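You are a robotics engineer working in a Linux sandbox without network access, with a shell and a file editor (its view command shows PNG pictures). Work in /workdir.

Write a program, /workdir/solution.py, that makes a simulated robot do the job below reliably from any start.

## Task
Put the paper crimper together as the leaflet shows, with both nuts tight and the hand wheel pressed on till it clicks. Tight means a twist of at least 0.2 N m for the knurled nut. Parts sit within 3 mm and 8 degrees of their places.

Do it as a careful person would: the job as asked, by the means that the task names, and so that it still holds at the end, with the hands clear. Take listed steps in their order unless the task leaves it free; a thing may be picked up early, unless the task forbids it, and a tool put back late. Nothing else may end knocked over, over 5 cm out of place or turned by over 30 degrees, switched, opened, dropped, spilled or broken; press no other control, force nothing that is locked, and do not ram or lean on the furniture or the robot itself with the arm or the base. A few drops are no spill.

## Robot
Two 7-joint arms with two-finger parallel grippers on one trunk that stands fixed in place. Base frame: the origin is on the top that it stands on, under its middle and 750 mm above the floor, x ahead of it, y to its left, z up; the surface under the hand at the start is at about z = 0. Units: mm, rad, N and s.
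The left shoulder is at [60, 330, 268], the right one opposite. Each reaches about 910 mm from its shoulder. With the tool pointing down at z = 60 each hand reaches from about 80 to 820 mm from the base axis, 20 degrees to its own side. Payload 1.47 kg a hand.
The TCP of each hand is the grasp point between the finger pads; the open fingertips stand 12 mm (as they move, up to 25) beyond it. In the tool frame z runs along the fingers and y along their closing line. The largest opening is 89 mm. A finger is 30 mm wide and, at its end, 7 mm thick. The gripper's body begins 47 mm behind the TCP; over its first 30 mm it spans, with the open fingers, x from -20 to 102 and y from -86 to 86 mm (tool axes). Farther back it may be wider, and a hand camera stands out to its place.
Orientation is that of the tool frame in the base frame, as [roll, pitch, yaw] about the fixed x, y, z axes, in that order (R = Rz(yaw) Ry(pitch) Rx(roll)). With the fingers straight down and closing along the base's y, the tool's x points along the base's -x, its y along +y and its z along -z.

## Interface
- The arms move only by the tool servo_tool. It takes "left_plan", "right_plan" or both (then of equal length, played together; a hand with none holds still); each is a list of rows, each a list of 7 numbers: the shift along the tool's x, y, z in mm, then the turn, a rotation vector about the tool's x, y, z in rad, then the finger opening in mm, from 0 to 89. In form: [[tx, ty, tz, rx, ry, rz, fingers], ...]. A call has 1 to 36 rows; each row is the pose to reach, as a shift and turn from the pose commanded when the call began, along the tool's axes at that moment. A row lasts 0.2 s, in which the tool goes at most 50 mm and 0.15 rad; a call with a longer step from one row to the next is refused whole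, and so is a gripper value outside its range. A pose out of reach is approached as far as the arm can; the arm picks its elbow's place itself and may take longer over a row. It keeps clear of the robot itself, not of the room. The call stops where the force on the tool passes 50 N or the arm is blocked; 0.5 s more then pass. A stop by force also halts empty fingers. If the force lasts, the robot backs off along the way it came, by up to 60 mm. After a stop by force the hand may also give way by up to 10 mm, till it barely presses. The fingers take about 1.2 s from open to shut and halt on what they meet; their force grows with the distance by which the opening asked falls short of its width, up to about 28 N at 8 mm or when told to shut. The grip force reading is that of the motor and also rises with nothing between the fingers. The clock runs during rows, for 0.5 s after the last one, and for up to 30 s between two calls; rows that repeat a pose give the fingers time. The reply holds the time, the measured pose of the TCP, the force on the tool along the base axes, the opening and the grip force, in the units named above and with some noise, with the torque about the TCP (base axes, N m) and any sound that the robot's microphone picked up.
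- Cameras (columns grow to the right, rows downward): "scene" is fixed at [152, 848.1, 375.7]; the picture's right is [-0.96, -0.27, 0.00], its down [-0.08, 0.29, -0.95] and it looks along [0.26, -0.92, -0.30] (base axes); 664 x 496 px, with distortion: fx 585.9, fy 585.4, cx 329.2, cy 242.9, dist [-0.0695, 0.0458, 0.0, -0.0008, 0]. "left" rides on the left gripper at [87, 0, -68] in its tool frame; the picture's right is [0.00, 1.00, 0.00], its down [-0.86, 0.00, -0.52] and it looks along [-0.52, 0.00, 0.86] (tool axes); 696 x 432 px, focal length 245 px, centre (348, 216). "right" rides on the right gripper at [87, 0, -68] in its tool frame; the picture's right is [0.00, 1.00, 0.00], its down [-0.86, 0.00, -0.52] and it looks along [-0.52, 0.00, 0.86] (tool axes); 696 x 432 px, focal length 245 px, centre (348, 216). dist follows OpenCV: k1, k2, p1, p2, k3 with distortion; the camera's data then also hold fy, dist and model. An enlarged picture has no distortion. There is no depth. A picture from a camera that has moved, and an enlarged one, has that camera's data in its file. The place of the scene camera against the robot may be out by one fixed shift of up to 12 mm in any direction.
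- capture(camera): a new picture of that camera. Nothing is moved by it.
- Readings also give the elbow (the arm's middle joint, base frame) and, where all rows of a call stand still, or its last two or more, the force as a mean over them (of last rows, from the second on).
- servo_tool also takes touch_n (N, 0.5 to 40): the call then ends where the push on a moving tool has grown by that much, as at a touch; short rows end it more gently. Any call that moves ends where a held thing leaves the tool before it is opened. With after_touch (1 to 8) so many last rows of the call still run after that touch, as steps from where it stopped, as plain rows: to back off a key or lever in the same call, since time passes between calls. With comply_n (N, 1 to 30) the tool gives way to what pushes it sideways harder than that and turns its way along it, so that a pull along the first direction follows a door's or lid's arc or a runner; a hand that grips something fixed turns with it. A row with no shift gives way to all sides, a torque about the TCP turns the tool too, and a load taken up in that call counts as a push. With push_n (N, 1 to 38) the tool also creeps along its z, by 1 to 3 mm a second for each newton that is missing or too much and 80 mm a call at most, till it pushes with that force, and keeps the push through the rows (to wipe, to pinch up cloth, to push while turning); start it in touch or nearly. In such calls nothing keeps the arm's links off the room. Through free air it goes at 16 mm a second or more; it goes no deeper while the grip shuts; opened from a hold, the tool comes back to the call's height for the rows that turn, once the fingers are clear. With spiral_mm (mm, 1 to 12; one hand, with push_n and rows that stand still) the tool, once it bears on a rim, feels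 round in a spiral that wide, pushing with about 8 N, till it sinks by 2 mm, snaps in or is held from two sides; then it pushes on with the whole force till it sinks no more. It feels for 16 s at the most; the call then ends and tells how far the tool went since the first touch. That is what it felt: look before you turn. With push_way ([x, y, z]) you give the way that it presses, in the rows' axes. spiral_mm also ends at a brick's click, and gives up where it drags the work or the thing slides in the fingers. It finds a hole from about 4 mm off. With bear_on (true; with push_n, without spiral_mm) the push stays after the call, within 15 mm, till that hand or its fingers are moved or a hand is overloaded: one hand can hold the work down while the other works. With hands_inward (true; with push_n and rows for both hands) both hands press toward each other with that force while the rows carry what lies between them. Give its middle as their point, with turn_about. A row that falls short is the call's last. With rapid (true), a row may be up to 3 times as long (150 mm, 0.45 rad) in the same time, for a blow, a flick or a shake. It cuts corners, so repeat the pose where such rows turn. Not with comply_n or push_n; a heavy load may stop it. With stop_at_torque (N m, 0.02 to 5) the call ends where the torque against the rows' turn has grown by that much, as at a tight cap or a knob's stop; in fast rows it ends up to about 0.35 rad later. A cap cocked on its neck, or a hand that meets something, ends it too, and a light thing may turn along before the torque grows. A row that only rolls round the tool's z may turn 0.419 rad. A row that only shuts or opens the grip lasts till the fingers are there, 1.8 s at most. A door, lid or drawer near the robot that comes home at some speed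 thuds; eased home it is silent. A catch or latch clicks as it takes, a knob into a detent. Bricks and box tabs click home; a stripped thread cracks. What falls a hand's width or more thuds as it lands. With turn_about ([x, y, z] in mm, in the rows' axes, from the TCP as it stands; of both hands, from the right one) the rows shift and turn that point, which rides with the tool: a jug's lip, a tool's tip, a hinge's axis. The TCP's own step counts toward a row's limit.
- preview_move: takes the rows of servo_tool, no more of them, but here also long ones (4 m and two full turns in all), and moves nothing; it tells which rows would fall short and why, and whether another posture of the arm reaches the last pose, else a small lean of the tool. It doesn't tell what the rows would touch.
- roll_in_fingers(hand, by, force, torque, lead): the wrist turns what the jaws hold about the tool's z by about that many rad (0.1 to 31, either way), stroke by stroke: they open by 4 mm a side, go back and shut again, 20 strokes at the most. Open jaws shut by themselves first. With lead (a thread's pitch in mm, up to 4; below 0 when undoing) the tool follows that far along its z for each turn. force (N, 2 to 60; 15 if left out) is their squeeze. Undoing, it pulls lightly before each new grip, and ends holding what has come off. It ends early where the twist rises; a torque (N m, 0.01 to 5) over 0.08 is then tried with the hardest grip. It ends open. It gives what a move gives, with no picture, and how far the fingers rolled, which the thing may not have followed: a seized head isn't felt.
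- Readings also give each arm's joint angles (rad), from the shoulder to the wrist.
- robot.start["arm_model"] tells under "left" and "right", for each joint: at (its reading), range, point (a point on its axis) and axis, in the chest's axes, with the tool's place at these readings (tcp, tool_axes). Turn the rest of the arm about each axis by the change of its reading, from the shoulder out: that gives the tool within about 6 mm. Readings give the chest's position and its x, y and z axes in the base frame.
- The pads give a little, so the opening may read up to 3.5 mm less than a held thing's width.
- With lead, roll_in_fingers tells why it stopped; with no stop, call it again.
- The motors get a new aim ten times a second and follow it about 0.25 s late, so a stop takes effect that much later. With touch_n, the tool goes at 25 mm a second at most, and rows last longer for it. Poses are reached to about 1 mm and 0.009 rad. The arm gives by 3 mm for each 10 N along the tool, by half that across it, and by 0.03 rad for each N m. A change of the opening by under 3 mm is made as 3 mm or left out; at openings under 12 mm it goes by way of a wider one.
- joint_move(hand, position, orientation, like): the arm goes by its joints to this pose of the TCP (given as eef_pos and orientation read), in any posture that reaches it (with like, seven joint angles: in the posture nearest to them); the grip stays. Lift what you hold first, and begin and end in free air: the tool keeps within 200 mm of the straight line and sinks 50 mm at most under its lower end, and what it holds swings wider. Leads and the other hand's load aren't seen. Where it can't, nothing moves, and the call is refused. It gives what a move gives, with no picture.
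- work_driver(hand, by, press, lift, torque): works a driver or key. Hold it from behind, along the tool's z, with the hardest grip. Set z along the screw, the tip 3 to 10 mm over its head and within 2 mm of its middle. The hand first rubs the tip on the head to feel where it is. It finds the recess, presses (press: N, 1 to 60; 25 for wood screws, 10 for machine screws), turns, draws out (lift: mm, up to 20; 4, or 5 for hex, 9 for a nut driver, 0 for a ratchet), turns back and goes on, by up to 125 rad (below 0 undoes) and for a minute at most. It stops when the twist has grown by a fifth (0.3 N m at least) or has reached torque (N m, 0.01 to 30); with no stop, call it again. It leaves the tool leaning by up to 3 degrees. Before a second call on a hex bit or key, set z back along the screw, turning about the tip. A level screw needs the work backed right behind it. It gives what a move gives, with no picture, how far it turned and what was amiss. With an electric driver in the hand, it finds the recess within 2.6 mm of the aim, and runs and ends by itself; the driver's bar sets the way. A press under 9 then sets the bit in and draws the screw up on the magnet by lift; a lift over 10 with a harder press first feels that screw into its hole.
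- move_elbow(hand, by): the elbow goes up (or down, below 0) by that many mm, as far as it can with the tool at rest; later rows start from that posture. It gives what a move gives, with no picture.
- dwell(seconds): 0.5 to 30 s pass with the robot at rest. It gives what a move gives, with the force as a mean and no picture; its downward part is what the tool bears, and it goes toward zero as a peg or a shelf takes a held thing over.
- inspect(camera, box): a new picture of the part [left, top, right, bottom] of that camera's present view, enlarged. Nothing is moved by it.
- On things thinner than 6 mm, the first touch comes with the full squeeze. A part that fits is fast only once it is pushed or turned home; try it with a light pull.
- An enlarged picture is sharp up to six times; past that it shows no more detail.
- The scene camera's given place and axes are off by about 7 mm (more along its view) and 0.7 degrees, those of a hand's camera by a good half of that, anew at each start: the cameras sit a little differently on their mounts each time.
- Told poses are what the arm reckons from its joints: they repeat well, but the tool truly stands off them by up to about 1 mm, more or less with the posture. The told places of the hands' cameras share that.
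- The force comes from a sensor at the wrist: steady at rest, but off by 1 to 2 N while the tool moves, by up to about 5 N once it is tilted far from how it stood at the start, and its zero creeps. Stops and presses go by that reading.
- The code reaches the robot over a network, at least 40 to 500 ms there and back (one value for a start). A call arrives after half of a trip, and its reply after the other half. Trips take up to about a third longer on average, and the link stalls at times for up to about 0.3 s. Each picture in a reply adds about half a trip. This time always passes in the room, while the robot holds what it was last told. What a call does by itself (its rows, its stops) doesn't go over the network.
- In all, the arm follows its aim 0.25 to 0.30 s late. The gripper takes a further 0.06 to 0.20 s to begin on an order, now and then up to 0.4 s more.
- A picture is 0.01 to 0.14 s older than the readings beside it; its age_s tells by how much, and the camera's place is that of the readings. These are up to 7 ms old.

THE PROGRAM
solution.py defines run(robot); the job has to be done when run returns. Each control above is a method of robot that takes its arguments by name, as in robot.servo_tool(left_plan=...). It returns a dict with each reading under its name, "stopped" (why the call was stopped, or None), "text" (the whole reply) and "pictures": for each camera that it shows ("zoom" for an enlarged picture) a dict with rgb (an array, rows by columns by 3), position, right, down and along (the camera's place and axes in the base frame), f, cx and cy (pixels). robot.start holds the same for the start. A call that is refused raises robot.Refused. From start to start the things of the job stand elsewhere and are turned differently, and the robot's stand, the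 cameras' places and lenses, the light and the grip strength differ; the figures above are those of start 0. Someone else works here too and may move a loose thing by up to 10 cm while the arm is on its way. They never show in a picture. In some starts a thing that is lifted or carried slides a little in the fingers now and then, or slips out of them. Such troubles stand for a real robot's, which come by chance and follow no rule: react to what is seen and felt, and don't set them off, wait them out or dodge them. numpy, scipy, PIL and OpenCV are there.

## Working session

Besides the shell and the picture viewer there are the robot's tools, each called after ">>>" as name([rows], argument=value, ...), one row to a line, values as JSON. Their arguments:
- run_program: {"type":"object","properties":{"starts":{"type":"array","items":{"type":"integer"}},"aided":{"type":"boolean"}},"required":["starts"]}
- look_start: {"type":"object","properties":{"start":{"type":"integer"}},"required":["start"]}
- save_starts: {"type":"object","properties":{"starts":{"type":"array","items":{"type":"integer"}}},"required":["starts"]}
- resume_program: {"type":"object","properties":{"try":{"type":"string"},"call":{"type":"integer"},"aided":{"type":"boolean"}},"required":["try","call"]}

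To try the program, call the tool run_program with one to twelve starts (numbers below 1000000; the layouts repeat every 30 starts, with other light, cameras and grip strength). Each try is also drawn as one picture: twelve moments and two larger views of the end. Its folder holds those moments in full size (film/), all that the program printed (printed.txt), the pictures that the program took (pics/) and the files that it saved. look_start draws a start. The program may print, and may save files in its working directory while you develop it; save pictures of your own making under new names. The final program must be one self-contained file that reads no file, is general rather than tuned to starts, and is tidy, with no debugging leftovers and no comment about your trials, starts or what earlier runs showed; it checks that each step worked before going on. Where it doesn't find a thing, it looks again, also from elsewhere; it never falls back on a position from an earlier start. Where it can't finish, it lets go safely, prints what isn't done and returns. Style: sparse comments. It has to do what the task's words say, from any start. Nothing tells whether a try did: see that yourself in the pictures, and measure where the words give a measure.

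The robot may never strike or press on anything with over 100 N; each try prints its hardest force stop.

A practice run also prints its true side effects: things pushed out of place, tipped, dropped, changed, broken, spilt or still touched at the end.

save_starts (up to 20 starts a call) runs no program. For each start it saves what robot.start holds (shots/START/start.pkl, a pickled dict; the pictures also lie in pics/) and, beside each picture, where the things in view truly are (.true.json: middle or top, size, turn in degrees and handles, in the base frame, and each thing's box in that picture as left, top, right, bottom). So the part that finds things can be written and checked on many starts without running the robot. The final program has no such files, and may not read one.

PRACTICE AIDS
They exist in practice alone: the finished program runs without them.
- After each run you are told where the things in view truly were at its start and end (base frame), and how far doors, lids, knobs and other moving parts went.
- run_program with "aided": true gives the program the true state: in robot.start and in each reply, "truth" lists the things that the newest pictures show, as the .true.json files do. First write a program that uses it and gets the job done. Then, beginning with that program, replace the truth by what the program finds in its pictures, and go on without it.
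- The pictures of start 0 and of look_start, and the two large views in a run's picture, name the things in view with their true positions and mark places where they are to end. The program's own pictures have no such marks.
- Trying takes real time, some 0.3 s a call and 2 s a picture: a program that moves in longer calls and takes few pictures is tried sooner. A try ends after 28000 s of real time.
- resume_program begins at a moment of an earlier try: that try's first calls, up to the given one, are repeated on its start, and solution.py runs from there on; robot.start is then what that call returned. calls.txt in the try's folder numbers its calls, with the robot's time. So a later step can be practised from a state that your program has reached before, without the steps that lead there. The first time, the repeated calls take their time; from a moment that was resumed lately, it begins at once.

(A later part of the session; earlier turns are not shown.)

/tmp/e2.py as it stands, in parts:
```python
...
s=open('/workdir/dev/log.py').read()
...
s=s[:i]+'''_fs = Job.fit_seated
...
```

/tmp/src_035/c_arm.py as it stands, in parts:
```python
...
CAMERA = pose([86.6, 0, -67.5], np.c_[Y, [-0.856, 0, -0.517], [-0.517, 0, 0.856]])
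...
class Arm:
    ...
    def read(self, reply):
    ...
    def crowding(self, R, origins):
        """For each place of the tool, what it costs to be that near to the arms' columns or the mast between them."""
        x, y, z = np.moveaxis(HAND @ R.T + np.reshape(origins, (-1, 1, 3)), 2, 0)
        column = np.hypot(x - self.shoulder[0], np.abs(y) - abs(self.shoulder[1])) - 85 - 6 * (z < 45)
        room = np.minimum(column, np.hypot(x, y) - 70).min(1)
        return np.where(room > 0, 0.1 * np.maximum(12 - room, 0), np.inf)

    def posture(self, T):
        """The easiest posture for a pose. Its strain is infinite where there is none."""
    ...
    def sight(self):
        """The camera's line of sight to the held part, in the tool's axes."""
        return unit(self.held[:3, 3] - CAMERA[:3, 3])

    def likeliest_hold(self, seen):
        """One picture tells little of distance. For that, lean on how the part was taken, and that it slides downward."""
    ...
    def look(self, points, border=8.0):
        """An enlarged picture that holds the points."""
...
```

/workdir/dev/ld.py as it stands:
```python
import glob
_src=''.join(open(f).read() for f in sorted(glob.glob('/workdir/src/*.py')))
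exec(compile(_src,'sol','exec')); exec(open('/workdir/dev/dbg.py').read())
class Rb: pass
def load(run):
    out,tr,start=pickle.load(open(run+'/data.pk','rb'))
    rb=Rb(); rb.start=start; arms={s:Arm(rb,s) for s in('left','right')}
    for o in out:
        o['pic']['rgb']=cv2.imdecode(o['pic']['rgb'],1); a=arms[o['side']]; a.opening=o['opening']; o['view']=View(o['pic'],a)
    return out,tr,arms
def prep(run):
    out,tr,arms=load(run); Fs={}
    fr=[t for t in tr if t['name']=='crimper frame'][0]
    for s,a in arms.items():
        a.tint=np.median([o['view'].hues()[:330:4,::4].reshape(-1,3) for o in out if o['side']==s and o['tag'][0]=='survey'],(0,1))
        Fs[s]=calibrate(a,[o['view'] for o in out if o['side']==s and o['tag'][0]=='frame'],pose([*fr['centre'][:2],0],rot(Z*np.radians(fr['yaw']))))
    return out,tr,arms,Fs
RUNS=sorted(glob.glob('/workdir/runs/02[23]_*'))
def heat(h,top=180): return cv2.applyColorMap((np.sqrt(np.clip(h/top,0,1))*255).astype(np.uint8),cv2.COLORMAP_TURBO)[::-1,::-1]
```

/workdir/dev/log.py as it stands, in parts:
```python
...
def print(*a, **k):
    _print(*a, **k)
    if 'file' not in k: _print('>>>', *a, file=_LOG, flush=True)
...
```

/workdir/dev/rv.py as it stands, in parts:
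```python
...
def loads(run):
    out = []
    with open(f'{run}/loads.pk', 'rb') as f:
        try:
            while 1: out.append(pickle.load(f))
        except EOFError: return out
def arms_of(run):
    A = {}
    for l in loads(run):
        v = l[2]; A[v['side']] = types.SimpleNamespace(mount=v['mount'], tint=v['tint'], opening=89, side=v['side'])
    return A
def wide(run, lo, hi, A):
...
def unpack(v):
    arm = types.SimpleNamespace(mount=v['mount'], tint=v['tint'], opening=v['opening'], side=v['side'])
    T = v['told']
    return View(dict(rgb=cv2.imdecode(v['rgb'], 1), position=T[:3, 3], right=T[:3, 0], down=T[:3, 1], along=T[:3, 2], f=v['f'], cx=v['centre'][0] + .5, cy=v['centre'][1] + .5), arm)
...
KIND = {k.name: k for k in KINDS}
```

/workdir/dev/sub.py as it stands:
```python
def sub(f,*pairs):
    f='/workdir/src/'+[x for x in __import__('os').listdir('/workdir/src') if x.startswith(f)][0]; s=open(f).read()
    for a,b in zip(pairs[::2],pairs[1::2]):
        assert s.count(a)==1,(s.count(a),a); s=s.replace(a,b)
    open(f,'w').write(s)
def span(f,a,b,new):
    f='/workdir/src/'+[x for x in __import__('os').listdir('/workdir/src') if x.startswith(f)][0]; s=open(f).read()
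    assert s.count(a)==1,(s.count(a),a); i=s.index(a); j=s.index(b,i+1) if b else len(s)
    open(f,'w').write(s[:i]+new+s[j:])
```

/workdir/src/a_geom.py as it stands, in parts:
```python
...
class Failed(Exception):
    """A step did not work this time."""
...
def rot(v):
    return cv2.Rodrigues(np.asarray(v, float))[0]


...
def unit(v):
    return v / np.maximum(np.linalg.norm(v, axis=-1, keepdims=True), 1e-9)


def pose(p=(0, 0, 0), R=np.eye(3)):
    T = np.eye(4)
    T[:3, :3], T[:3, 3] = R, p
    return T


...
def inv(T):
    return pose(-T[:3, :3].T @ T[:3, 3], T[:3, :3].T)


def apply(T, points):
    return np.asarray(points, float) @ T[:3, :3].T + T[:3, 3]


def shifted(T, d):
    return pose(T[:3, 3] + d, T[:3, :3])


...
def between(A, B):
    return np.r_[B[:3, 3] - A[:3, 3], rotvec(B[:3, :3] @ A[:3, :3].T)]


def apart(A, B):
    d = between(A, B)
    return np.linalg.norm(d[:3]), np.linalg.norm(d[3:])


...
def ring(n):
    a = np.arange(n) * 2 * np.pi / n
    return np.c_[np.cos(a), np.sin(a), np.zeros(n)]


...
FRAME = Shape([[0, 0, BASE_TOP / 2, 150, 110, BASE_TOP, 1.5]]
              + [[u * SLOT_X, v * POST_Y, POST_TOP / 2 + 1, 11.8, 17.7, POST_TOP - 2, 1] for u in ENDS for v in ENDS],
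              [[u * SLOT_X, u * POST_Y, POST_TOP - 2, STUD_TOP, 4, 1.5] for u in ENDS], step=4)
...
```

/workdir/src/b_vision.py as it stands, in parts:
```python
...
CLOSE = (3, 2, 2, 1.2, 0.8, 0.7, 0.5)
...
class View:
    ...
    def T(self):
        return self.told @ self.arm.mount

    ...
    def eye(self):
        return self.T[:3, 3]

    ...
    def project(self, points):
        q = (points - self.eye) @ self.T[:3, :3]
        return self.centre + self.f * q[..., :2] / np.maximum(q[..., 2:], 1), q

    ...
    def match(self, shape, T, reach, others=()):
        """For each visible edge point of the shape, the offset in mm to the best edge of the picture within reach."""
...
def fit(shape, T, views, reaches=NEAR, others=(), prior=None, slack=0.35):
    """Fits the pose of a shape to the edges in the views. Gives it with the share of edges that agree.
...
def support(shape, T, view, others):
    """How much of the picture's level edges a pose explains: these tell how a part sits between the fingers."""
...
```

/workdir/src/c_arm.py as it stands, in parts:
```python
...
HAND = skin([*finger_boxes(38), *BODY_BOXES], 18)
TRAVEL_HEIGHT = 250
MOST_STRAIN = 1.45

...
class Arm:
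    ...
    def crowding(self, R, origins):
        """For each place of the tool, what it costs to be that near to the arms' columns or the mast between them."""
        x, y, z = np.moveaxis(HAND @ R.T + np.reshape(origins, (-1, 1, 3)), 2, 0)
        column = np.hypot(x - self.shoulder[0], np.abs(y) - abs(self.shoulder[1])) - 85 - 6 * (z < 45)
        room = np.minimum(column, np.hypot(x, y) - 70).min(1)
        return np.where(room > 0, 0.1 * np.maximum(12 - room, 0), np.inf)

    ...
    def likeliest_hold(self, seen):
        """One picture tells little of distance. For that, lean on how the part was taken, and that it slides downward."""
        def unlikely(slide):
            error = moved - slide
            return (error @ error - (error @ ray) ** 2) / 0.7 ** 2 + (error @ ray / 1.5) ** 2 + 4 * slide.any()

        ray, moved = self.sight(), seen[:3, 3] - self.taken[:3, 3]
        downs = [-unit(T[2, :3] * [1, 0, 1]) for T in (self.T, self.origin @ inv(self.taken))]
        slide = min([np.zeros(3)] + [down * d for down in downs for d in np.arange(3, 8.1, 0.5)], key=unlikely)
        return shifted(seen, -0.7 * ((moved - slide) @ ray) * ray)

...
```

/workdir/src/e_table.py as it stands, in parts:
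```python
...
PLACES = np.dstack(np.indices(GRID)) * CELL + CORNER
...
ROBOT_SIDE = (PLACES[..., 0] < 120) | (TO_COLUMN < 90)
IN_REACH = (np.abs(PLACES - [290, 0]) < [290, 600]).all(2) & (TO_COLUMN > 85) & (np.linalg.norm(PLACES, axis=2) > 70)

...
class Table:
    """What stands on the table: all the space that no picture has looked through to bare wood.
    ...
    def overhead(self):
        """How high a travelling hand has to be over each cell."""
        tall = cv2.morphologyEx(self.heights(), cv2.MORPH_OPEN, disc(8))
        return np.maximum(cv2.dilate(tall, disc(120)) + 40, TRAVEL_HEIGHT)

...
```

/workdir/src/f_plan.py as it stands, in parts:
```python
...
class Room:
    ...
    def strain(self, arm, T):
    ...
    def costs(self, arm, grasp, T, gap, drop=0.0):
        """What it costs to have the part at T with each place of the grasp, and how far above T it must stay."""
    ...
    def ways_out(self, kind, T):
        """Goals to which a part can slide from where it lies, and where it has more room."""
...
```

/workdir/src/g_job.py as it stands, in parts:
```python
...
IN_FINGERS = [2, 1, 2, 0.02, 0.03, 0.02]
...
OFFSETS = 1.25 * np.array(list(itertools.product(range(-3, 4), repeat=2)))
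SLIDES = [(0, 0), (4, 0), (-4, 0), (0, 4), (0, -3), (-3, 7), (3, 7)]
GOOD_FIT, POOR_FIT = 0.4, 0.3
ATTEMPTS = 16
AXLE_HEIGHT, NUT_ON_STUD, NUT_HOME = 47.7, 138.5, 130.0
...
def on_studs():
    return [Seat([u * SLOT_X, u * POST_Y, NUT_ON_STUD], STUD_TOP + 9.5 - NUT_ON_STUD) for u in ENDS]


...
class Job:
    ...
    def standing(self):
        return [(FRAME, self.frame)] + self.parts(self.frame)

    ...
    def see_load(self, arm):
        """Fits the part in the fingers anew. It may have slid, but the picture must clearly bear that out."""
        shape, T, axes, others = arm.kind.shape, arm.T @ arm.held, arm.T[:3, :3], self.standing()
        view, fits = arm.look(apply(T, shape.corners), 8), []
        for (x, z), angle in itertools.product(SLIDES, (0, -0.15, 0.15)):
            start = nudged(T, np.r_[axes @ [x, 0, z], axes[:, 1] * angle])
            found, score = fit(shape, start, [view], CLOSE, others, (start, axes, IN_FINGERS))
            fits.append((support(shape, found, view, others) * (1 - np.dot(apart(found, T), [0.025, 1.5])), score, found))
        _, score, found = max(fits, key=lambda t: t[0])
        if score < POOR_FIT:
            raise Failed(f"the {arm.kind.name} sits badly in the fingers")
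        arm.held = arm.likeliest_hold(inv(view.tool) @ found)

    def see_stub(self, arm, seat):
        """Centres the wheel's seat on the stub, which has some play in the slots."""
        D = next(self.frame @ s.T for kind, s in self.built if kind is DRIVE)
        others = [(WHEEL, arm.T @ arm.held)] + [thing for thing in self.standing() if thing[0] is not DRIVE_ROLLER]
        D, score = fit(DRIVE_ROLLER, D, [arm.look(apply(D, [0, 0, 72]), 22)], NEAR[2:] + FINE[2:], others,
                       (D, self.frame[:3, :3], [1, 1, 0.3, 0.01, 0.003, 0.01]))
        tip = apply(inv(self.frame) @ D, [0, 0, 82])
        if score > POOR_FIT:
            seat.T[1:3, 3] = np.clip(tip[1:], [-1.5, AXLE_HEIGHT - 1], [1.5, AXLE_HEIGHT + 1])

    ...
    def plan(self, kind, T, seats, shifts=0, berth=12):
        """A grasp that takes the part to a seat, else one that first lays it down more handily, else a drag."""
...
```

View /tmp/a.jpg

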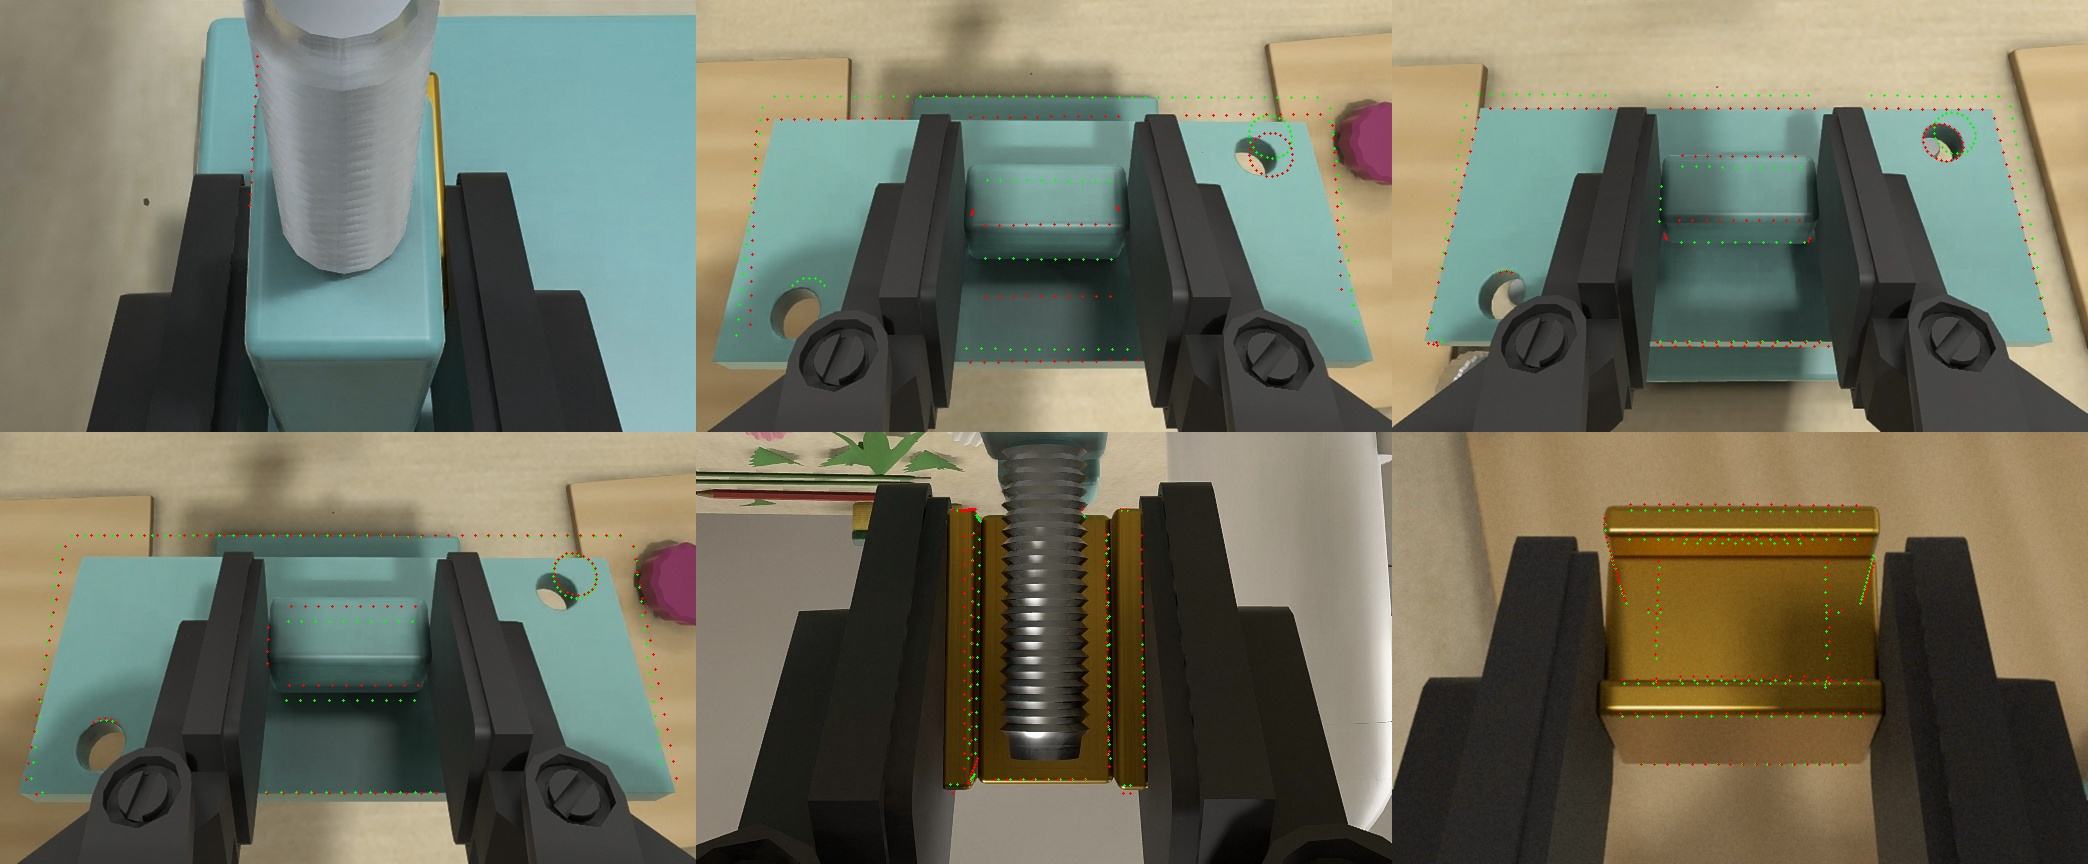

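```bash
cd /workdir && sed -n 92,122p runs/036_start78/log.txt | sed -E "s/\{'stopped': 'in row ([0-9]+)[^}]*\}/stop\1/" | cut -c1-170; echo; grep -n -A14 'locate bridge' runs/035_start78/log.txt | sed -E "s/\{'stopped': 'in row ([0-9]+)[^}]*\}/stop\1/" | cut -c1-170 | sed -n 1,36p
```

```text
#394 649s frame 0.66 [ 0.4  0.9 -0.8][ 0.1 -0.2 -0.1] n 383
#395 649s SEATED pressure block ov 0.94 0.80 [ 0.  -0.3 -0.2] tilt 0.003 [0.8, 0.66]
#404 660s locate bridge plate [ 186. -342.] -> [ 183.3 -347.2    9. ][ -0.   0. 100.] up [-0.  0.  1.] 0.65 3
#404 660s plan right c2.6 w32 g13 45>45 seat
#412 681s picked ov 1.0 0.90 op 32.4 held [0.5 0.  0.3] F [ 1.5 -2.2 -8.2]
#412 681s insert
#413 681s     REFUSED joint_move it found no way ther [251.6 -22.3 290.7]
#416 689s   see_load FAILED the bridge plate sits badly in the fingers 0.32
#416 689s insert FAILED the bridge plate sits badly in the fingers 
>>> bridge plate: the bridge plate sits badly in the fingers
#417 689s load 0.31 [-2.1  0.6 -3.3][ 0.1 -8.6  0. ] raw [-0.7  0.6 -4.6] net [-2.1  0.6 -3.3]
#417 689s set_down
#420 698s     ! servo_tool stop10 [ 331.9 -218.6   58.5] F [-0.1 -0.5 -4. ] op 32.0
#421 699s   release [-192.8  -86.1   20.1][ 0. -0.  2.] F [ 0.8 -0.4  1.7] lean 54
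#433 716s locate bridge plate [ 320. -218.] -> [ 322.  -218.3    9. ][ 0. -0. 90.] up [ 0. -0.  1.] 0.79 3
#433 716s plan right c0.4 w14 g13 0>0 seat
#441 734s     ! servo_tool stop6 [ 322.  -218.   142.6] F [-0.7 -0.4 -0.5] op 0.0
#442 736s pick FAILED it slipped out of the fingers 0.78
>>> bridge plate: it slipped out of the fingers
#488 801s survey [242.4 -22.    0.3][-0. -0. 88.] [array([ 0.5,  1.9, -6.2]), array([-3.2, -0.5, -2.7])] {'bea': [], 'pre': [[224, -444], [260, 84], [256, -128], [296, -4
#497 812s locate bridge plate [ 322. -216.] -> [ 322.2 -219.4    9. ][-0. -0. 90.] up [ 0. -0.  1.] 0.77 3
#497 812s plan right c0.4 w14 g13 0>0 seat
#505 833s picked ov 0.97 0.79 op 14.0 held [-0.1  0.  -0. ] F [-0.2 -0.2 -5.4]
#505 833s insert
#507 836s   load 0.87 [0.2 0.1 6.5][ 0.1  0.4 -0. ] raw [0.4 0.1 6.3] net [0.2 0.1 6.5]
#508 836s   frame 0.74 [-0.1 -1.   0.1][-0.3  0.  -0. ] n 319
#511 843s   load 0.84 [ 0. -0.  0.][ 0.1 -0.   0. ] raw [0.3 0.  6.4] net [0.2 0.  6.6]
#512 843s   frame 0.77 [-0.4  0.4 -0.1][-0.   0.   0.1] n 262
#514 848s   release [ -0.2   0.3 111.9][-0.  0. -0.] F [ 0.  -0.2 -5.3] lean 0
#519 855s frame 0.48 [0.2 0.8 0.1][ 0.4  0.3 -0.2] n 429
#522 860s frame 0.54 [ 0.4  0.4 -0. ][-0.1 -0.3  0. ] n 426

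101:#345 581s locate bridge plate [ 186. -342.] -> [ 182.9 -347.2    9. ][  0.   0. 100.] up [0. 0. 1.] 0.58 3
102-#345 581s plan right c2.7 w32 g13 45>45 seat
103-#353 601s     ! servo_tool stop6 [ 192.9 -345.   145.6] F [ 0.5 -0.4  0.1] op 0.0
104-#354 602s pick FAILED it slipped out of the fingers 0.91
105->>> bridge plate: it slipped out of the fingers
106-#400 668s survey [242.5 -21.9   0. ][-0. -0. 88.] [array([-0.1,  1.8, -5.9]), array([-2.8, -0.6, -2.5])] {'bea': [], 'pre': [[220, -444], [22, 70]], 'dri': [[578, 330
107:#409 680s locate bridge plate [ 186. -342.] -> [ 183.6 -347.4    9. ][ -0.   0. 100.] up [-0. -0.  1.] 0.71 3
108-#409 680s plan right c2.6 w32 g13 45>45 seat
109-#417 702s picked ov 1.0 0.91 op 32.4 held [0.1 0.  0.1] F [ 1.1 -2.3 -7.8]
110-#417 702s insert
111-#418 702s     REFUSED joint_move it found no way ther [251.4 -22.4 290.7]
112-#421 710s   see_load FAILED the bridge plate sits badly in the fingers 0.30
113-#421 710s insert FAILED the bridge plate sits badly in the fingers 
114->>> bridge plate: the bridge plate sits badly in the fingers
115-#422 710s see_load FAILED the bridge plate sits badly in the fingers 0.29
116-#422 710s set_down
117-#423 710s     REFUSED joint_move it found no way ther [ 193.4 -345.6  290.7]
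118-#427 724s     ! servo_tool stop9 [ 192.4 -345.2   63.5] F [-0.2 -0.7 -5.1] op 32.0
119-#428 725s   release [-327.6   43.9   22.2][ 0. -0. 12.] F [ 0.  -0.2 -1.4] lean 45
120:#440 738s locate bridge plate [ 184.5 -347.1] -> [ 189.2 -346.6    9. ][ -0.   0. 100.] up [-0. -0.  1.] 0.73 3
121-#440 738s plan right c2.3 w32 g13 45>45 seat
122-#448 759s picked ov 1.0 0.91 op 32.0 held [-0.7  0.   0.6] F [ 1.8 -2.5 -7.8]
123-#448 759s insert
124-#449 759s     REFUSED joint_move it found no way ther [251.1 -22.4 291.7]
125-#452 767s   load 0.32 [-1.   0.7 -3.6][ 0.4 -8.   0.4] raw [ 1.9  0.7 -6.3] net [-1.   0.7 -3.6]
126-#453 767s   frame  [0. 0. 0.][0. 0. 0.] n 90
127-#456 774s   load 0.82 [-5.7 -0.4  1.2][ -0.4 -11.   -0.4] raw [-5.6  0.2 -3.4] net [-6.7  0.2 -2.4]
128-#457 774s   frame  [0. 0. 0.][0. 0. 0.] n 116
129-#459 780s   release [ -0.   -0.1 111.5][ 0. -0.  0.] F [-0.1 -0.8 -4.9] lean 64
130-#464 790s frame 0.48 [-1.   0.2 -0.3][-0.   0.4 -0. ] n 429
131-#467 795s frame 0.53 [1.3 0.1 0.9][ 0.1 -0.4 -0. ] n 426
132-#468 795s SEATED bridge plate ov 0.98 0.76 [-0.1  0.1 -0.3] tilt 0.001 [0.76, 0.3, 0.76, 0.76]
133-#477 803s locate nut [ 286. -330.] -> [ 286.2 -327.1   18.5][ -0.  -0. 167.] up [-0. -0.  1.] 0.67 3
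134-#477 803s plan right c1.3 w26 g13 15>15 seat
```

```bash
cd /workdir && cp -r src /tmp/src_036 && python - <<'E'
exec(open('dev/sub.py').read())
span('g','''        shape, T, axes, others = arm.kind.shape, arm.T @ arm.held, arm.T[:3, :3], self.standing()
''','''    def see_stub''','''        shape, T, axes, others = arm.kind.shape, arm.T @ arm.held, arm.T[:3, :3], self.standing()
        view, fits = arm.look(apply(T, shape.corners), 8), []
        if view.match(shape, T, 1, others) is None:
            return
        for (x, z), angle in [*itertools.product(SLIDES, (0, -0.15, 0.15)), *itertools.product(SLIDES[::3], SWIVELS)]:
            start = arm.T @ pose(PADS + [x, 0, z], rot(Y * angle)) @ shifted(arm.held, -PADS)
            found, score = fit(shape, start, [view], CLOSE, others, (start, axes, IN_FINGERS))
            doubt = min(0.35, np.dot(apart(found, T), [0.025, 1.5]))
            fits.append(((support(shape, found, view, others) + 15) * (1 - doubt), score, found))
        _, score, found = max(fits, key=lambda t: t[0])
        if score < POOR_FIT:
            raise Failed(f"the {arm.kind.name} sits badly in the fingers")
        arm.held = arm.likeliest_hold(inv(view.tool) @ found)

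''')
sub('g','''SLIDES = [(0, 0), (4, 0), (-4, 0), (0, 4), (0, -3), (-3, 7), (3, 7)]
''','''SLIDES = [(0, 0), (4, 0), (-4, 0), (0, 4), (0, -3), (-3, 7), (3, 7)]
SWIVELS = (-0.45, -0.3, 0.3, 0.45)
''')
sub('g','SLIDES[::3], SWIVELS','SLIDES[:4:3], SWIVELS')
sub('c','''TRAVEL_HEIGHT = 250
''','''PADS = 16 * Z
TRAVEL_HEIGHT = 250
''')
sub('c','ray, moved = self.sight(), seen[:3, 3] - self.taken[:3, 3]','ray, moved = self.sight(), apply(seen @ inv(self.taken), PADS) - PADS')
E
cat > dev/l4.py <<'E'
exec(open('dev/rv.py').read())
import sys
n=0
for run in sorted(glob.glob('runs/03[56]_*'))[int(sys.argv[1])::2]:
    if not os.path.exists(run+'/loads.pk'): continue
    for l in loads(run):
        n+=1
        kind=KIND[l[1]]; v=unpack(l[2]); res=[]
        arm=types.SimpleNamespace(kind=kind,T=v.tool,held=l[3],look=lambda *a:v,likeliest_hold=lambda s:s)
        job=types.SimpleNamespace(standing=lambda:[(FRAME,l[5])]+[(KIND[k].shape,l[5]@q) for k,q in l[6]])
        try: Job.see_load(job,arm)
        except Failed: print(run[5:],l[0],'FAILED'); continue
        d=between(l[3],l[4]); e=between(l[3],arm.held)
        ray=unit(l[3][:3,3]-CAMERA[:3,3]); q=(d-e)[:3]; q=q-ray*(q@ray)
        if np.linalg.norm(q)>0.7 or np.linalg.norm((d-e)[3:])>0.03 or np.linalg.norm((d-e)[:3])>3:
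            print(run[5:],l[0],l[1],'old',d[:3],np.degrees(d[3:]),'new',e[:3],np.degrees(e[3:]))
E
export OMP_NUM_THREADS=1; python dev/l4.py 0 > /tmp/o0 & python dev/l4.py 1 > /tmp/o1; wait; cat /tmp/o0 /tmp/o1
```

```text
035_start60 111 bearing block old [ 2.2 -0.1  1.8] [ 0.2 -8.6  0.3] new [0. 0. 0.] [0. 0. 0.]
035_start81 454 nut old [ 0.3  0.2 -0.7] [ 0.1 -0.2  0.2] new [-2.   0.2  1.8] [0.  0.3 0. ]
035_start85 243 pressure block old [-0.1  0.2 -0.1] [0.6 0.4 0.7] new [ 0.8 -0.4 -0.9] [-0.7 -0.2 -0.4]
036_start78 416 bridge plate old [0. 0. 0.] [0. 0. 0.] new [-7.3 -0.2 -3.6] [  0.3 -23.8   0.2]
036_start78 417 bridge plate old [-2.1  0.6 -3.3] [ 0.1 -8.6  0. ] new [-7.3 -0.2 -3.6] [  0.3 -23.9   0.2]
036_start89 702 pressure block old [-0.  -0.6 -0.1] [-0.2 -0.  -0.5] new [-0.9  0.   1.2] [1.  0.2 0.3]
035_start78 421 bridge plate old [0. 0. 0.] [0. 0. 0.] new [-9.  -0.4 -2.9] [  0.6 -23.4   0.7]
035_start78 422 bridge plate old [0. 0. 0.] [0. 0. 0.] new [-9.  -0.4 -2.9] [  0.5 -23.5   0.7]
035_start78 452 bridge plate old [-1.   0.7 -3.6] [ 0.4 -8.   0.4] new [-6.  -0.3 -4.4] [  0.5 -23.    0.6]
035_start86 291 FAILED
035_start86 292 FAILED
035_start86 346 FAILED
035_start86 347 FAILED
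036_start90 183 bearing block old [ 1.3 -0.5  0. ] [-0.1  7.7 -0.5] new [ 0.1 -0.2 -0.1] [-0.5 -0.2 -0.1]
036_start90 292 bearing block old [ 1.3 -0.5  0. ] [-0.1  7.9 -0.6] new [-0.9 -0.2  0.8] [-0.3 -0.1 -0.1]
036_start92 444 nut old [-4.3  0.1  4. ] [ 0.1  0.4 -0. ] new [ 1.7  0.4 -1.5] [-0.   0.3  0.1]
```

```bash
cd /workdir && cat dev/plantest.py | head -40; ls runs/036_start87/*.pk; ls start0 shots 2>/dev/null | head
```

```text
exec(open('/workdir/dev/ld.py').read())
import sys
NAMES={'bearing block':BEARING_BLOCK,'drive roller':DRIVE,'top roller':IDLER,'pressure block':PRESSURE_BLOCK,'bridge plate':PLATE,'knurled nut':KNURLED_NUT,'hand wheel':HAND_WHEEL}
def lean(P): return round(np.degrees(np.arccos(np.clip(-P[2,2],-1,1))))
for run in RUNS[int(sys.argv[1])::int(sys.argv[2])]:
    out,tr,arms,Fs=prep(run)
    job=Job.__new__(Job); job.arms=list(arms.values()); job.frame=Fs['right']; job.built=[]; job.clicked=False
    vs=[o['view'] for o in out if o['tag'][0]=='survey']; job.table=Table(vs)
    for o in out:
        if o['tag'][0]=='look': job.table.carve(o['view'])
    job.table.take(FRAME,job.frame)
    t0=time.time(); end=job.stub_end(); print(run[-2:],'end',end,round(time.time()-t0,1))
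    steps=[(BEARING_BLOCK, in_slots(27)), (DRIVE, [roller_seat(AXLE_HEIGHT, end)]), (IDLER, [roller_seat(76, 1)]),(PRESSURE_BLOCK, in_slots(97)), (PLATE, [Seat(Z * POST_TOP, STUD_TOP - POST_TOP)]),(KNURLED_NUT, on_studs()), (HAND_WHEEL, [wheel_seat(end)])]
    for (n,k),(_,seats) in zip(NAMES.items(),steps):
        sp=job.spots(k,vs)
        for t in tr:
            if t['name']!=n: continue
            p,yaw=min(sp,key=lambda s:np.linalg.norm(s[0]-t['centre'][:2]))
            zs=[o['view'] for o in out if o['tag'][0]=='part' and o['tag'][3]==t['centre']]
            T,s=locate(k,zs,p,yaw,job.ground(),job.standing()[:1]); txt=f"  {n[:3]} {t['centre'][:2]} t{t['tilt']} s{s:.2f}"
            if k is DRIVE:
                N,ag=locate(IDLER,[o['view'] for o in out if o['tag'][0]=='look' and o['side']=='left'],*job.spots(IDLER,vs)[0],job.ground()); txt+=f' idler {ag:.2f} {N[:3,3].round()}'
                job.table.take(TOP_ROLLER,N); job.table.put(TOP_ROLLER,N)
            for it in range(4):
                t0=time.time(); pl=job.plan(k,T,seats)
                if pl is None: txt+=' NONE'; break
                txt+=f" | {"ROUGH "*pl.rough}{pl.arm.side[0]} c{pl.cost:.1f} w{pl.width:.0f} g{pl.gap:.0f} {lean(T@pl.tool)}>{lean(pl.goal.T@pl.tool)}"
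                job.table.take(k.shape,T)
                if pl.goal.seat:
                    a=pl.arm; a.kind,a.width,a.held=k,pl.width,inv(pl.tool)
                    txt+=f" drop{job.room().best_goal(a,[pl.goal])[1]:.0f} {time.time()-t0:.1f}s"; a.kind=None; break
                txt+=f" at{pl.goal.T[:3,3].round()} {time.time()-t0:.1f}s"; T=k.tidied(pl.goal.T)
            seat=pl.goal.seat if pl and pl.goal.seat else seats[0]; seats.remove(seat); job.built.append((k,seat))
            if k is KNURLED_NUT: seat.T[2,3]=130
            print(txt,flush=True)
runs/036_start87/loads.pk
runs/036_start87/none724.pk
shots:
0
1
10
11
12
13
14
15
16
```

View /workdir/runs/036_start89/film.png

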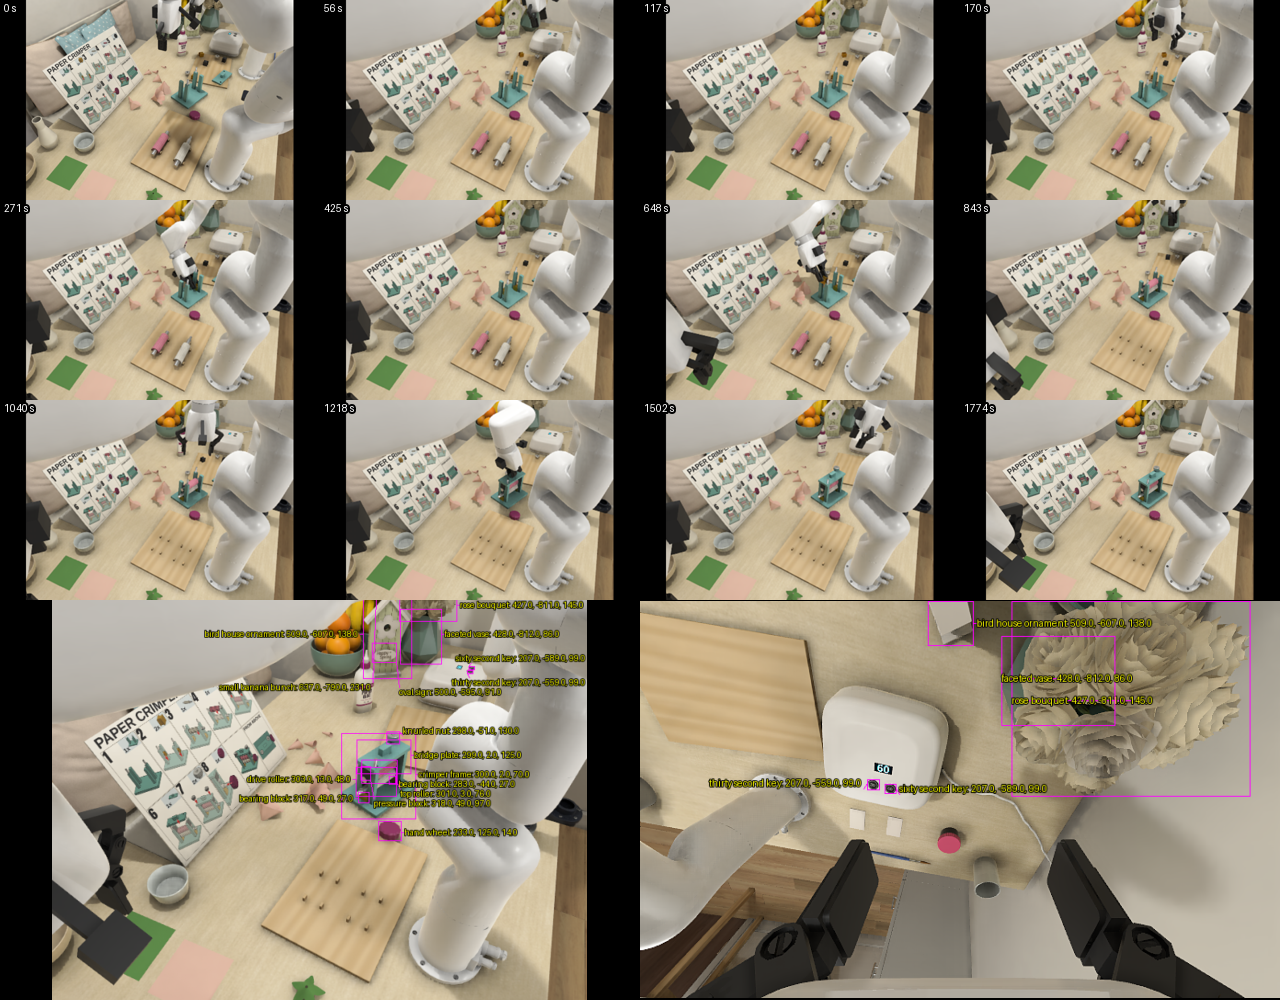

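```bash
cd /workdir && cat > dev/n1.py <<'E'
exec(open('dev/rv.py').read())
import sys,time
start=pickle.load(open('shots/0/start.pkl','rb'))
rob=types.SimpleNamespace(start=start)
def mkjob(f):
    bare,ground,frame,T,name,built=pickle.load(open(f,'rb'))
    job=Job(rob); job.table=Table.__new__(Table); job.table.bare,job.table.ground=bare,ground; job.frame=frame
    job.built=[(KIND[k],types.SimpleNamespace(T=q)) for k,q in built]
    for a in job.arms: a.overhead=job.table.overhead()
    return job,KIND[name],T
def lean(P): return round(np.degrees(np.arccos(np.clip(-P[2,2],-1,1))))
if __name__=='__main__':
    job,kind,T=mkjob('runs/036_start87/none724.pk')
    room=job.room((kind.shape,T))
    print(len(room.ways_out(kind,T)))
    for holds in (grasps,touches):
      for arm in job.arms:
        res=[]
        for g in holds(kind,T):
            R=T[:3,:3]@g.R; o=apply(T,g.origins); P=pose(o[g.costs.argmin()],R)
            res.append((arm.posture(P).strain,room.strain(arm,P),arm.crowding(R,o).min(),room.costs(arm,g,T,7.0)[0].min(),lean(P),R[:,2]))
        A=np.array([r[:4] for r in res]); print(holds.__name__,arm.side,len(A),np.isfinite(A).sum(0),(A[:,0]<1.45).sum())
        for r in sorted(res,key=lambda r:r[0]+min(r[2],1))[:4]: print('   ',np.array(r[:5]),r[5])
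E
python dev/n1.py
```

```text
14
grasps left 408 [340 317   1   0] 333
    [ 0.  0. inf inf  8.] [-0.1  0.1 -1. ]
    [ 0.  0. inf inf  8.] [ 0.1  0.  -1. ]
    [ 0.  0. inf inf  8.] [-0.1  0.1 -1. ]
    [ 0.  0. inf inf  8.] [-0.1  0.1 -1. ]
grasps right 408 [334 308   1   0] 324
    [ 0.  0. inf inf 15.] [ 0.2 -0.1 -1. ]
    [ 0.  0. inf inf 23.] [ 0.4 -0.1 -0.9]
    [ 0.  0. inf inf 30.] [-0.2 -0.4 -0.9]
    [ 0.  0. inf inf 23.] [-0.3 -0.3 -0.9]
touches left 112 [98 97  0  0] 97
    [ 0.  0. inf inf  0.] [-0.  0. -1.]
    [ 0.  0. inf inf 15.] [-0.3 -0.  -1. ]
    [ 0.  0. inf inf  0.] [-0.  0. -1.]
    [ 0.  0. inf inf  0.] [-0.  0. -1.]
touches right 112 [96 96  0  0] 96
    [ 0.   0.3  inf  inf 30. ] [-0.4 -0.4 -0.9]
    [ 0.   0.3  inf  inf 30. ] [ 0.2 -0.5 -0.9]
    [ 0.  0. inf inf 15.] [-0.2 -0.2 -1. ]
    [ 0.  0. inf inf 15.] [ 0.2 -0.2 -1. ]
```

```bash
cd /workdir && cat > dev/n2.py <<'E'
exec(open('dev/rv.py').read())
run='runs/036_start87'; A=arms_of(run)
V=[v for v in wide(run,0,2000,A)]
V=[v for v in V if v.f<300]
sel=[]
for v in V:
    uv,q=v.project(np.array([0,0,60.]))
    if q[2]>50 and (uv>60).all() and (uv<[630,330]).all(): sel.append((round(np.linalg.norm(v.eye[:2])),v))
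print([(d,v.n,v.eye.round()) for d,v in sel][-14:])
ims=[]
for d,v in sel[-3:]+sorted(sel,key=lambda s:-s[0])[:30:10]:
    im=cv2.resize(v.rgb[:,:,::-1],None,fx=3,fy=3,interpolation=cv2.INTER_CUBIC)
    for r,z,c in ((50,0,(0,0,255)),(50,30,(0,255,0)),(70,100,(255,0,0)),(70,150,(0,255,255))):
        for p in v.project(ring(48)*r+Z*z)[0]: cv2.circle(im,tuple(int(x*3+1) for x in p),1,c,-1)
    c=(v.project(np.array([0,0,60.]))[0]*3).astype(int); im=cv2.copyMakeBorder(im,330,330,330,330,0)
    ims.append(im[c[1]+50:c[1]+610,c[0]:c[0]+660])
cv2.imwrite('/tmp/a.jpg',np.vstack([np.hstack(ims[:3]),np.hstack(ims[3:6])]))
E
python dev/n2.py
```

```text
[(180, 696, array([160.,  83., 356.])), (222, 699, array([ 158., -156.,  350.])), (300, 702, array([ 256., -157.,  349.])), (340, 715, array([329., -84., 355.])), (208, 718, array([ 177., -109.,  373.])), (181, 721, array([159.,  86., 354.])), (272, 724, array([258.,  87., 354.])), (671, 746, array([ 215., -636.,  356.])), (664, 755, array([ 203., -633.,  357.])), (651, 764, array([ 158., -631.,  357.])), (230, 774, array([ 184., -137.,  357.])), (148, 777, array([135.,  62., 376.])), (229, 780, array([ -60., -221.,  362.])), (675, 823, array([ 196., -646.,  351.]))]
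```

View /tmp/a.jpg

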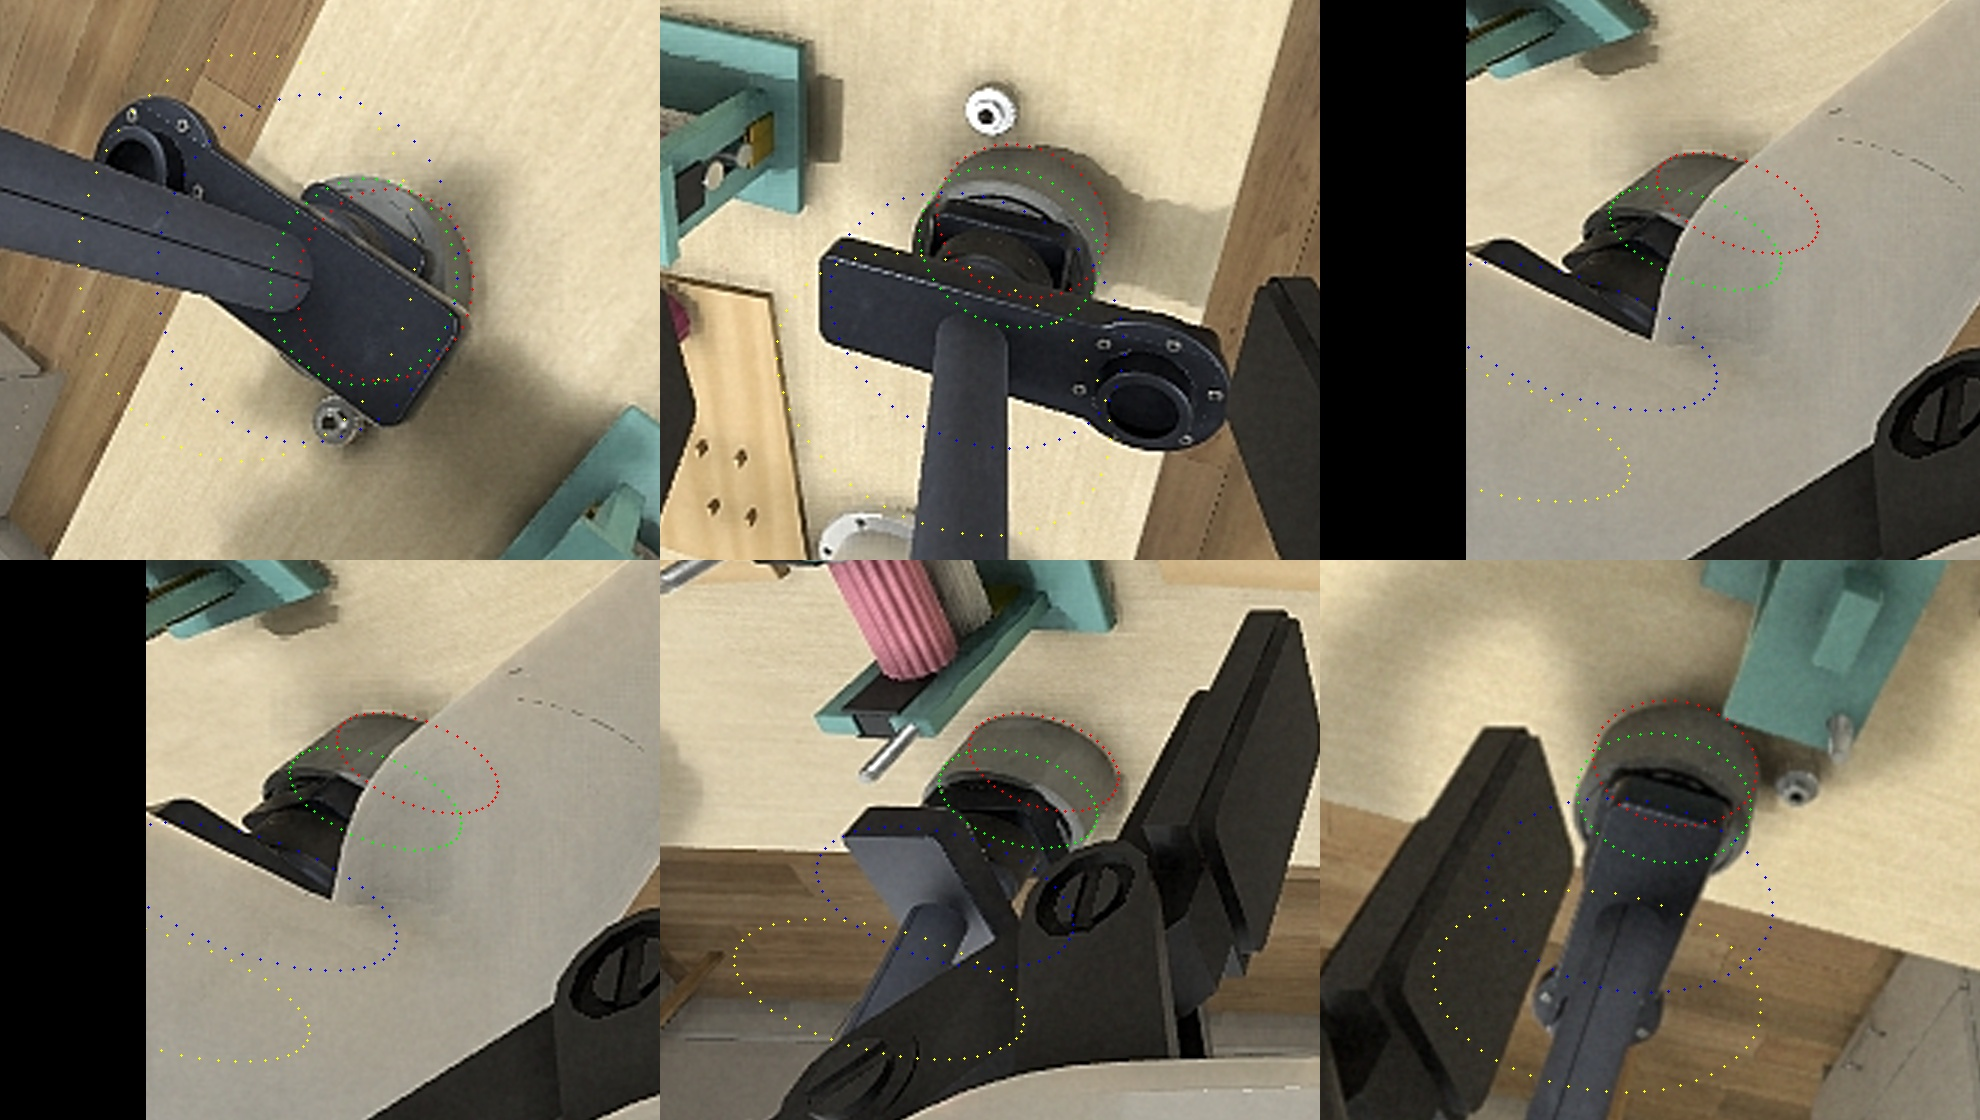

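```bash
cd /workdir && python - <<'E'
exec(open('dev/sub.py').read())
sub('c','''        room = np.minimum(column, np.hypot(x, y) - 70).min(1)
''','''        mast = np.minimum(np.hypot(x, y) - 54, np.maximum(x - 76, np.abs(y) - 30))
        room = np.minimum(column, mast).min(1)
''')
sub('e','(np.linalg.norm(PLACES, axis=2) > 70)','(np.linalg.norm(PLACES, axis=2) > 58)')
E
cat >> dev/n1.py <<'E'
    t0=time.time(); p=job.plan(kind,T,on_studs()); print(p and (p.cost,p.arm.side,p.width,p.gap,p.rough,(T@p.tool)[:3,2],lean(p.goal.T@p.tool),p.goal.T[:3,3],p.goal.T[2,:3]),time.time()-t0)
E
python dev/n1.py | tail -3; sed -n 722,728p runs/036_start87/calls.txt; grep -n 'end \|SEATED nut' runs/036_start87/log.txt | head; grep -n 'release \[' runs/036_start87/log.txt | tail -2; cat dev/exp_ref.py | head -30; sed -n 1,12p runs/036_start87/calls.txt
```

```text
    [ 0.  0. inf inf 15.] [-0.2 -0.2 -1. ]
    [ 0.  0. inf inf 15.] [ 0.2 -0.2 -1. ]
None 25.701982021331787
722 1232.2 s capture
723 1232.5 s inspect
724 1257.4 s servo_tool
725 1261.8 s joint_move
726 1265.7 s joint_move
727 1265.8 s capture
728 1266.0 s inspect
2:#46 78s end 1
116:#468 824s SEATED nut ov 0.71 0.68 [ 0.2 -0.1 -0.1] tilt 0.002 [0.68, 0.26]
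96:#374 653s   release [  0.3  -0.2 112. ][   0.   -0. -180.] F [ 0.3 -0.6 -4.6] lean 16
108:#409 710s   release [ 50.4  17.1 139.4][ -0.  -0. 150.] F [ 0.6  0.3 -0.4] lean 8


def run(robot):
    job = Job(Spy(robot)); L, Rr = job.arms
    for arm in job.arms: arm.move(shifted(arm.aim, Z * max(5, 340 - arm.aim[2, 3])))
    job.use(L)
    T = pose([232.2, 140.4, 41], rot([0.5746, -2.1629, 0.2858]))
    def jm(T, **k):
        try:
            L.call('joint_move', hand='left', position=T[:3, 3].tolist(), orientation=Rotation.from_matrix(T[:3, :3]).as_euler('xyz').tolist(), **k); L.note_aim(T); print('ok', fmt(T), L.joints.round(2).tolist()); return True
        except Failed as e: print('REF', fmt(T), e); return False
    L.travel(T); L.grip(58); L.reach(shifted(T, Z * 50)); L.reach(T, 5); L.grip(0); print(L.opening)
    U = shifted(T, Z * 241); L.reach(U)
    jm(U, like=L.joints.tolist()); jm(shifted(U, X * 20)); 
    P, q = L.easy(L.bearing(L.T), 370, L.joints[6])
    if not (jm(P, like=q.tolist()) or jm(P)):
        for k in (0.2, 0.4, 0.6, 0.8, 1):
            Q = nudged(U, between(U, P) * k); print(k, L.move(Q))
            if jm(shifted(Q, X * 10), like=L.joints.tolist()): break
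    L.move(U); L.reach(shifted(T, Z * 2)); L.grip(58); L.reach(U)
1 1.2 s servo_tool
2 2.5 s servo_tool
3 4.2 s joint_move
4 5.5 s servo_tool
5 10.4 s joint_move
6 10.5 s capture
7 13.2 s joint_move
8 13.3 s capture
9 19.2 s joint_move
10 19.4 s capture
11 23.5 s joint_move
12 23.7 s capture
```

```bash
cd /workdir && cat > dev/n3.py <<'E'
__name__='x'; exec(open('dev/n1.py').read())
job,kind,T=mkjob('runs/036_start87/none724.pk')
room=job.room((kind.shape,T))
for holds in (grasps,partial(grasps,rough=True),touches):
  for arm in job.arms:
    res=[]
    for g in holds(kind,T):
        R=T[:3,:3]@g.R; o=apply(T,g.origins); P=pose(o[g.costs.argmin()],R)
        res.append((arm.posture(P).strain,room.strain(arm,P),arm.crowding(R,o).min(),room.costs(arm,g,T,7.0)[0].min(),lean(P),R[:,2],R[:,1]))
    A=np.array([r[:4] for r in res]); print(arm.side,len(A),np.isfinite(A).sum(0),(A[:,0]<1.45).sum())
    for r in sorted(res,key=lambda r:min(r[1],5)+min(r[2],5)+min(r[3],9))[:3]: print('   ',np.array(r[:5]),r[5],r[6])
E
python dev/n3.py
```

```text
left 408 [340 317  30   0] 333
    [ 0.2  0.3  0.   inf 23. ] [-0.2  0.3 -0.9] [-0.8 -0.6 -0. ]
    [ 0.2  0.3  0.   inf 23. ] [-0.1  0.4 -0.9] [-0.9 -0.3 -0. ]
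    [ 0.2  0.3  0.   inf 23. ] [-0.   0.4 -0.9] [-1.  -0.1 -0. ]
right 408 [334 308  30   0] 324
    [ 0.8  0.8  1.1  inf 60. ] [-0.8  0.4 -0.5] [0.4 0.9 0. ]
    [ 0.4  1.3  1.1  inf 60. ] [-0.8  0.4 -0.5] [-0.4 -0.9 -0. ]
    [ 1.2  2.   0.5  inf 60. ] [-0.7  0.6 -0.5] [-0.7 -0.8 -0. ]
left 408 [339 311  17   0] 331
    [ 0.2  0.3  0.   inf 23. ] [-0.2  0.3 -0.9] [-0.9 -0.5 -0. ]
    [ 0.2  0.3  0.   inf 23. ] [-0.1  0.4 -0.9] [-1.  -0.3 -0. ]
    [ 0.2  0.3  0.1  inf 23. ] [-0.   0.4 -0.9] [-1. -0. -0.]
right 408 [334 308  17   0] 326
    [ 1.1  1.3  1.2  inf 23. ] [-0.3  0.2 -0.9] [-0.5 -0.9 -0. ]
    [inf inf  0. inf 23.] [-0.1  0.4 -0.9] [-1.  -0.3 -0. ]
    [inf inf  0. inf 23.] [-0.2  0.3 -0.9] [-0.9 -0.5 -0. ]
left 112 [98 97  0  0] 97
    [ 0.  0. inf inf  0.] [-0.  0. -1.] [-0.9  0.4 -0. ]
    [ 0.  0. inf inf 15.] [-0.3 -0.  -1. ] [ 0.  1. -0.]
    [ 0.  0. inf inf  0.] [-0.  0. -1.] [-1. -0. -0.]
right 112 [96 96  0  0] 96
    [ 0.  0. inf inf 15.] [-0.2 -0.2 -1. ] [ 0.7 -0.7  0. ]
    [ 0.  0. inf inf 15.] [ 0.2 -0.2 -1. ] [-0.7 -0.7 -0. ]
    [ 0.  0. inf inf 15.] [ 0.1 -0.2 -1. ] [0.9 0.4 0. ]
```

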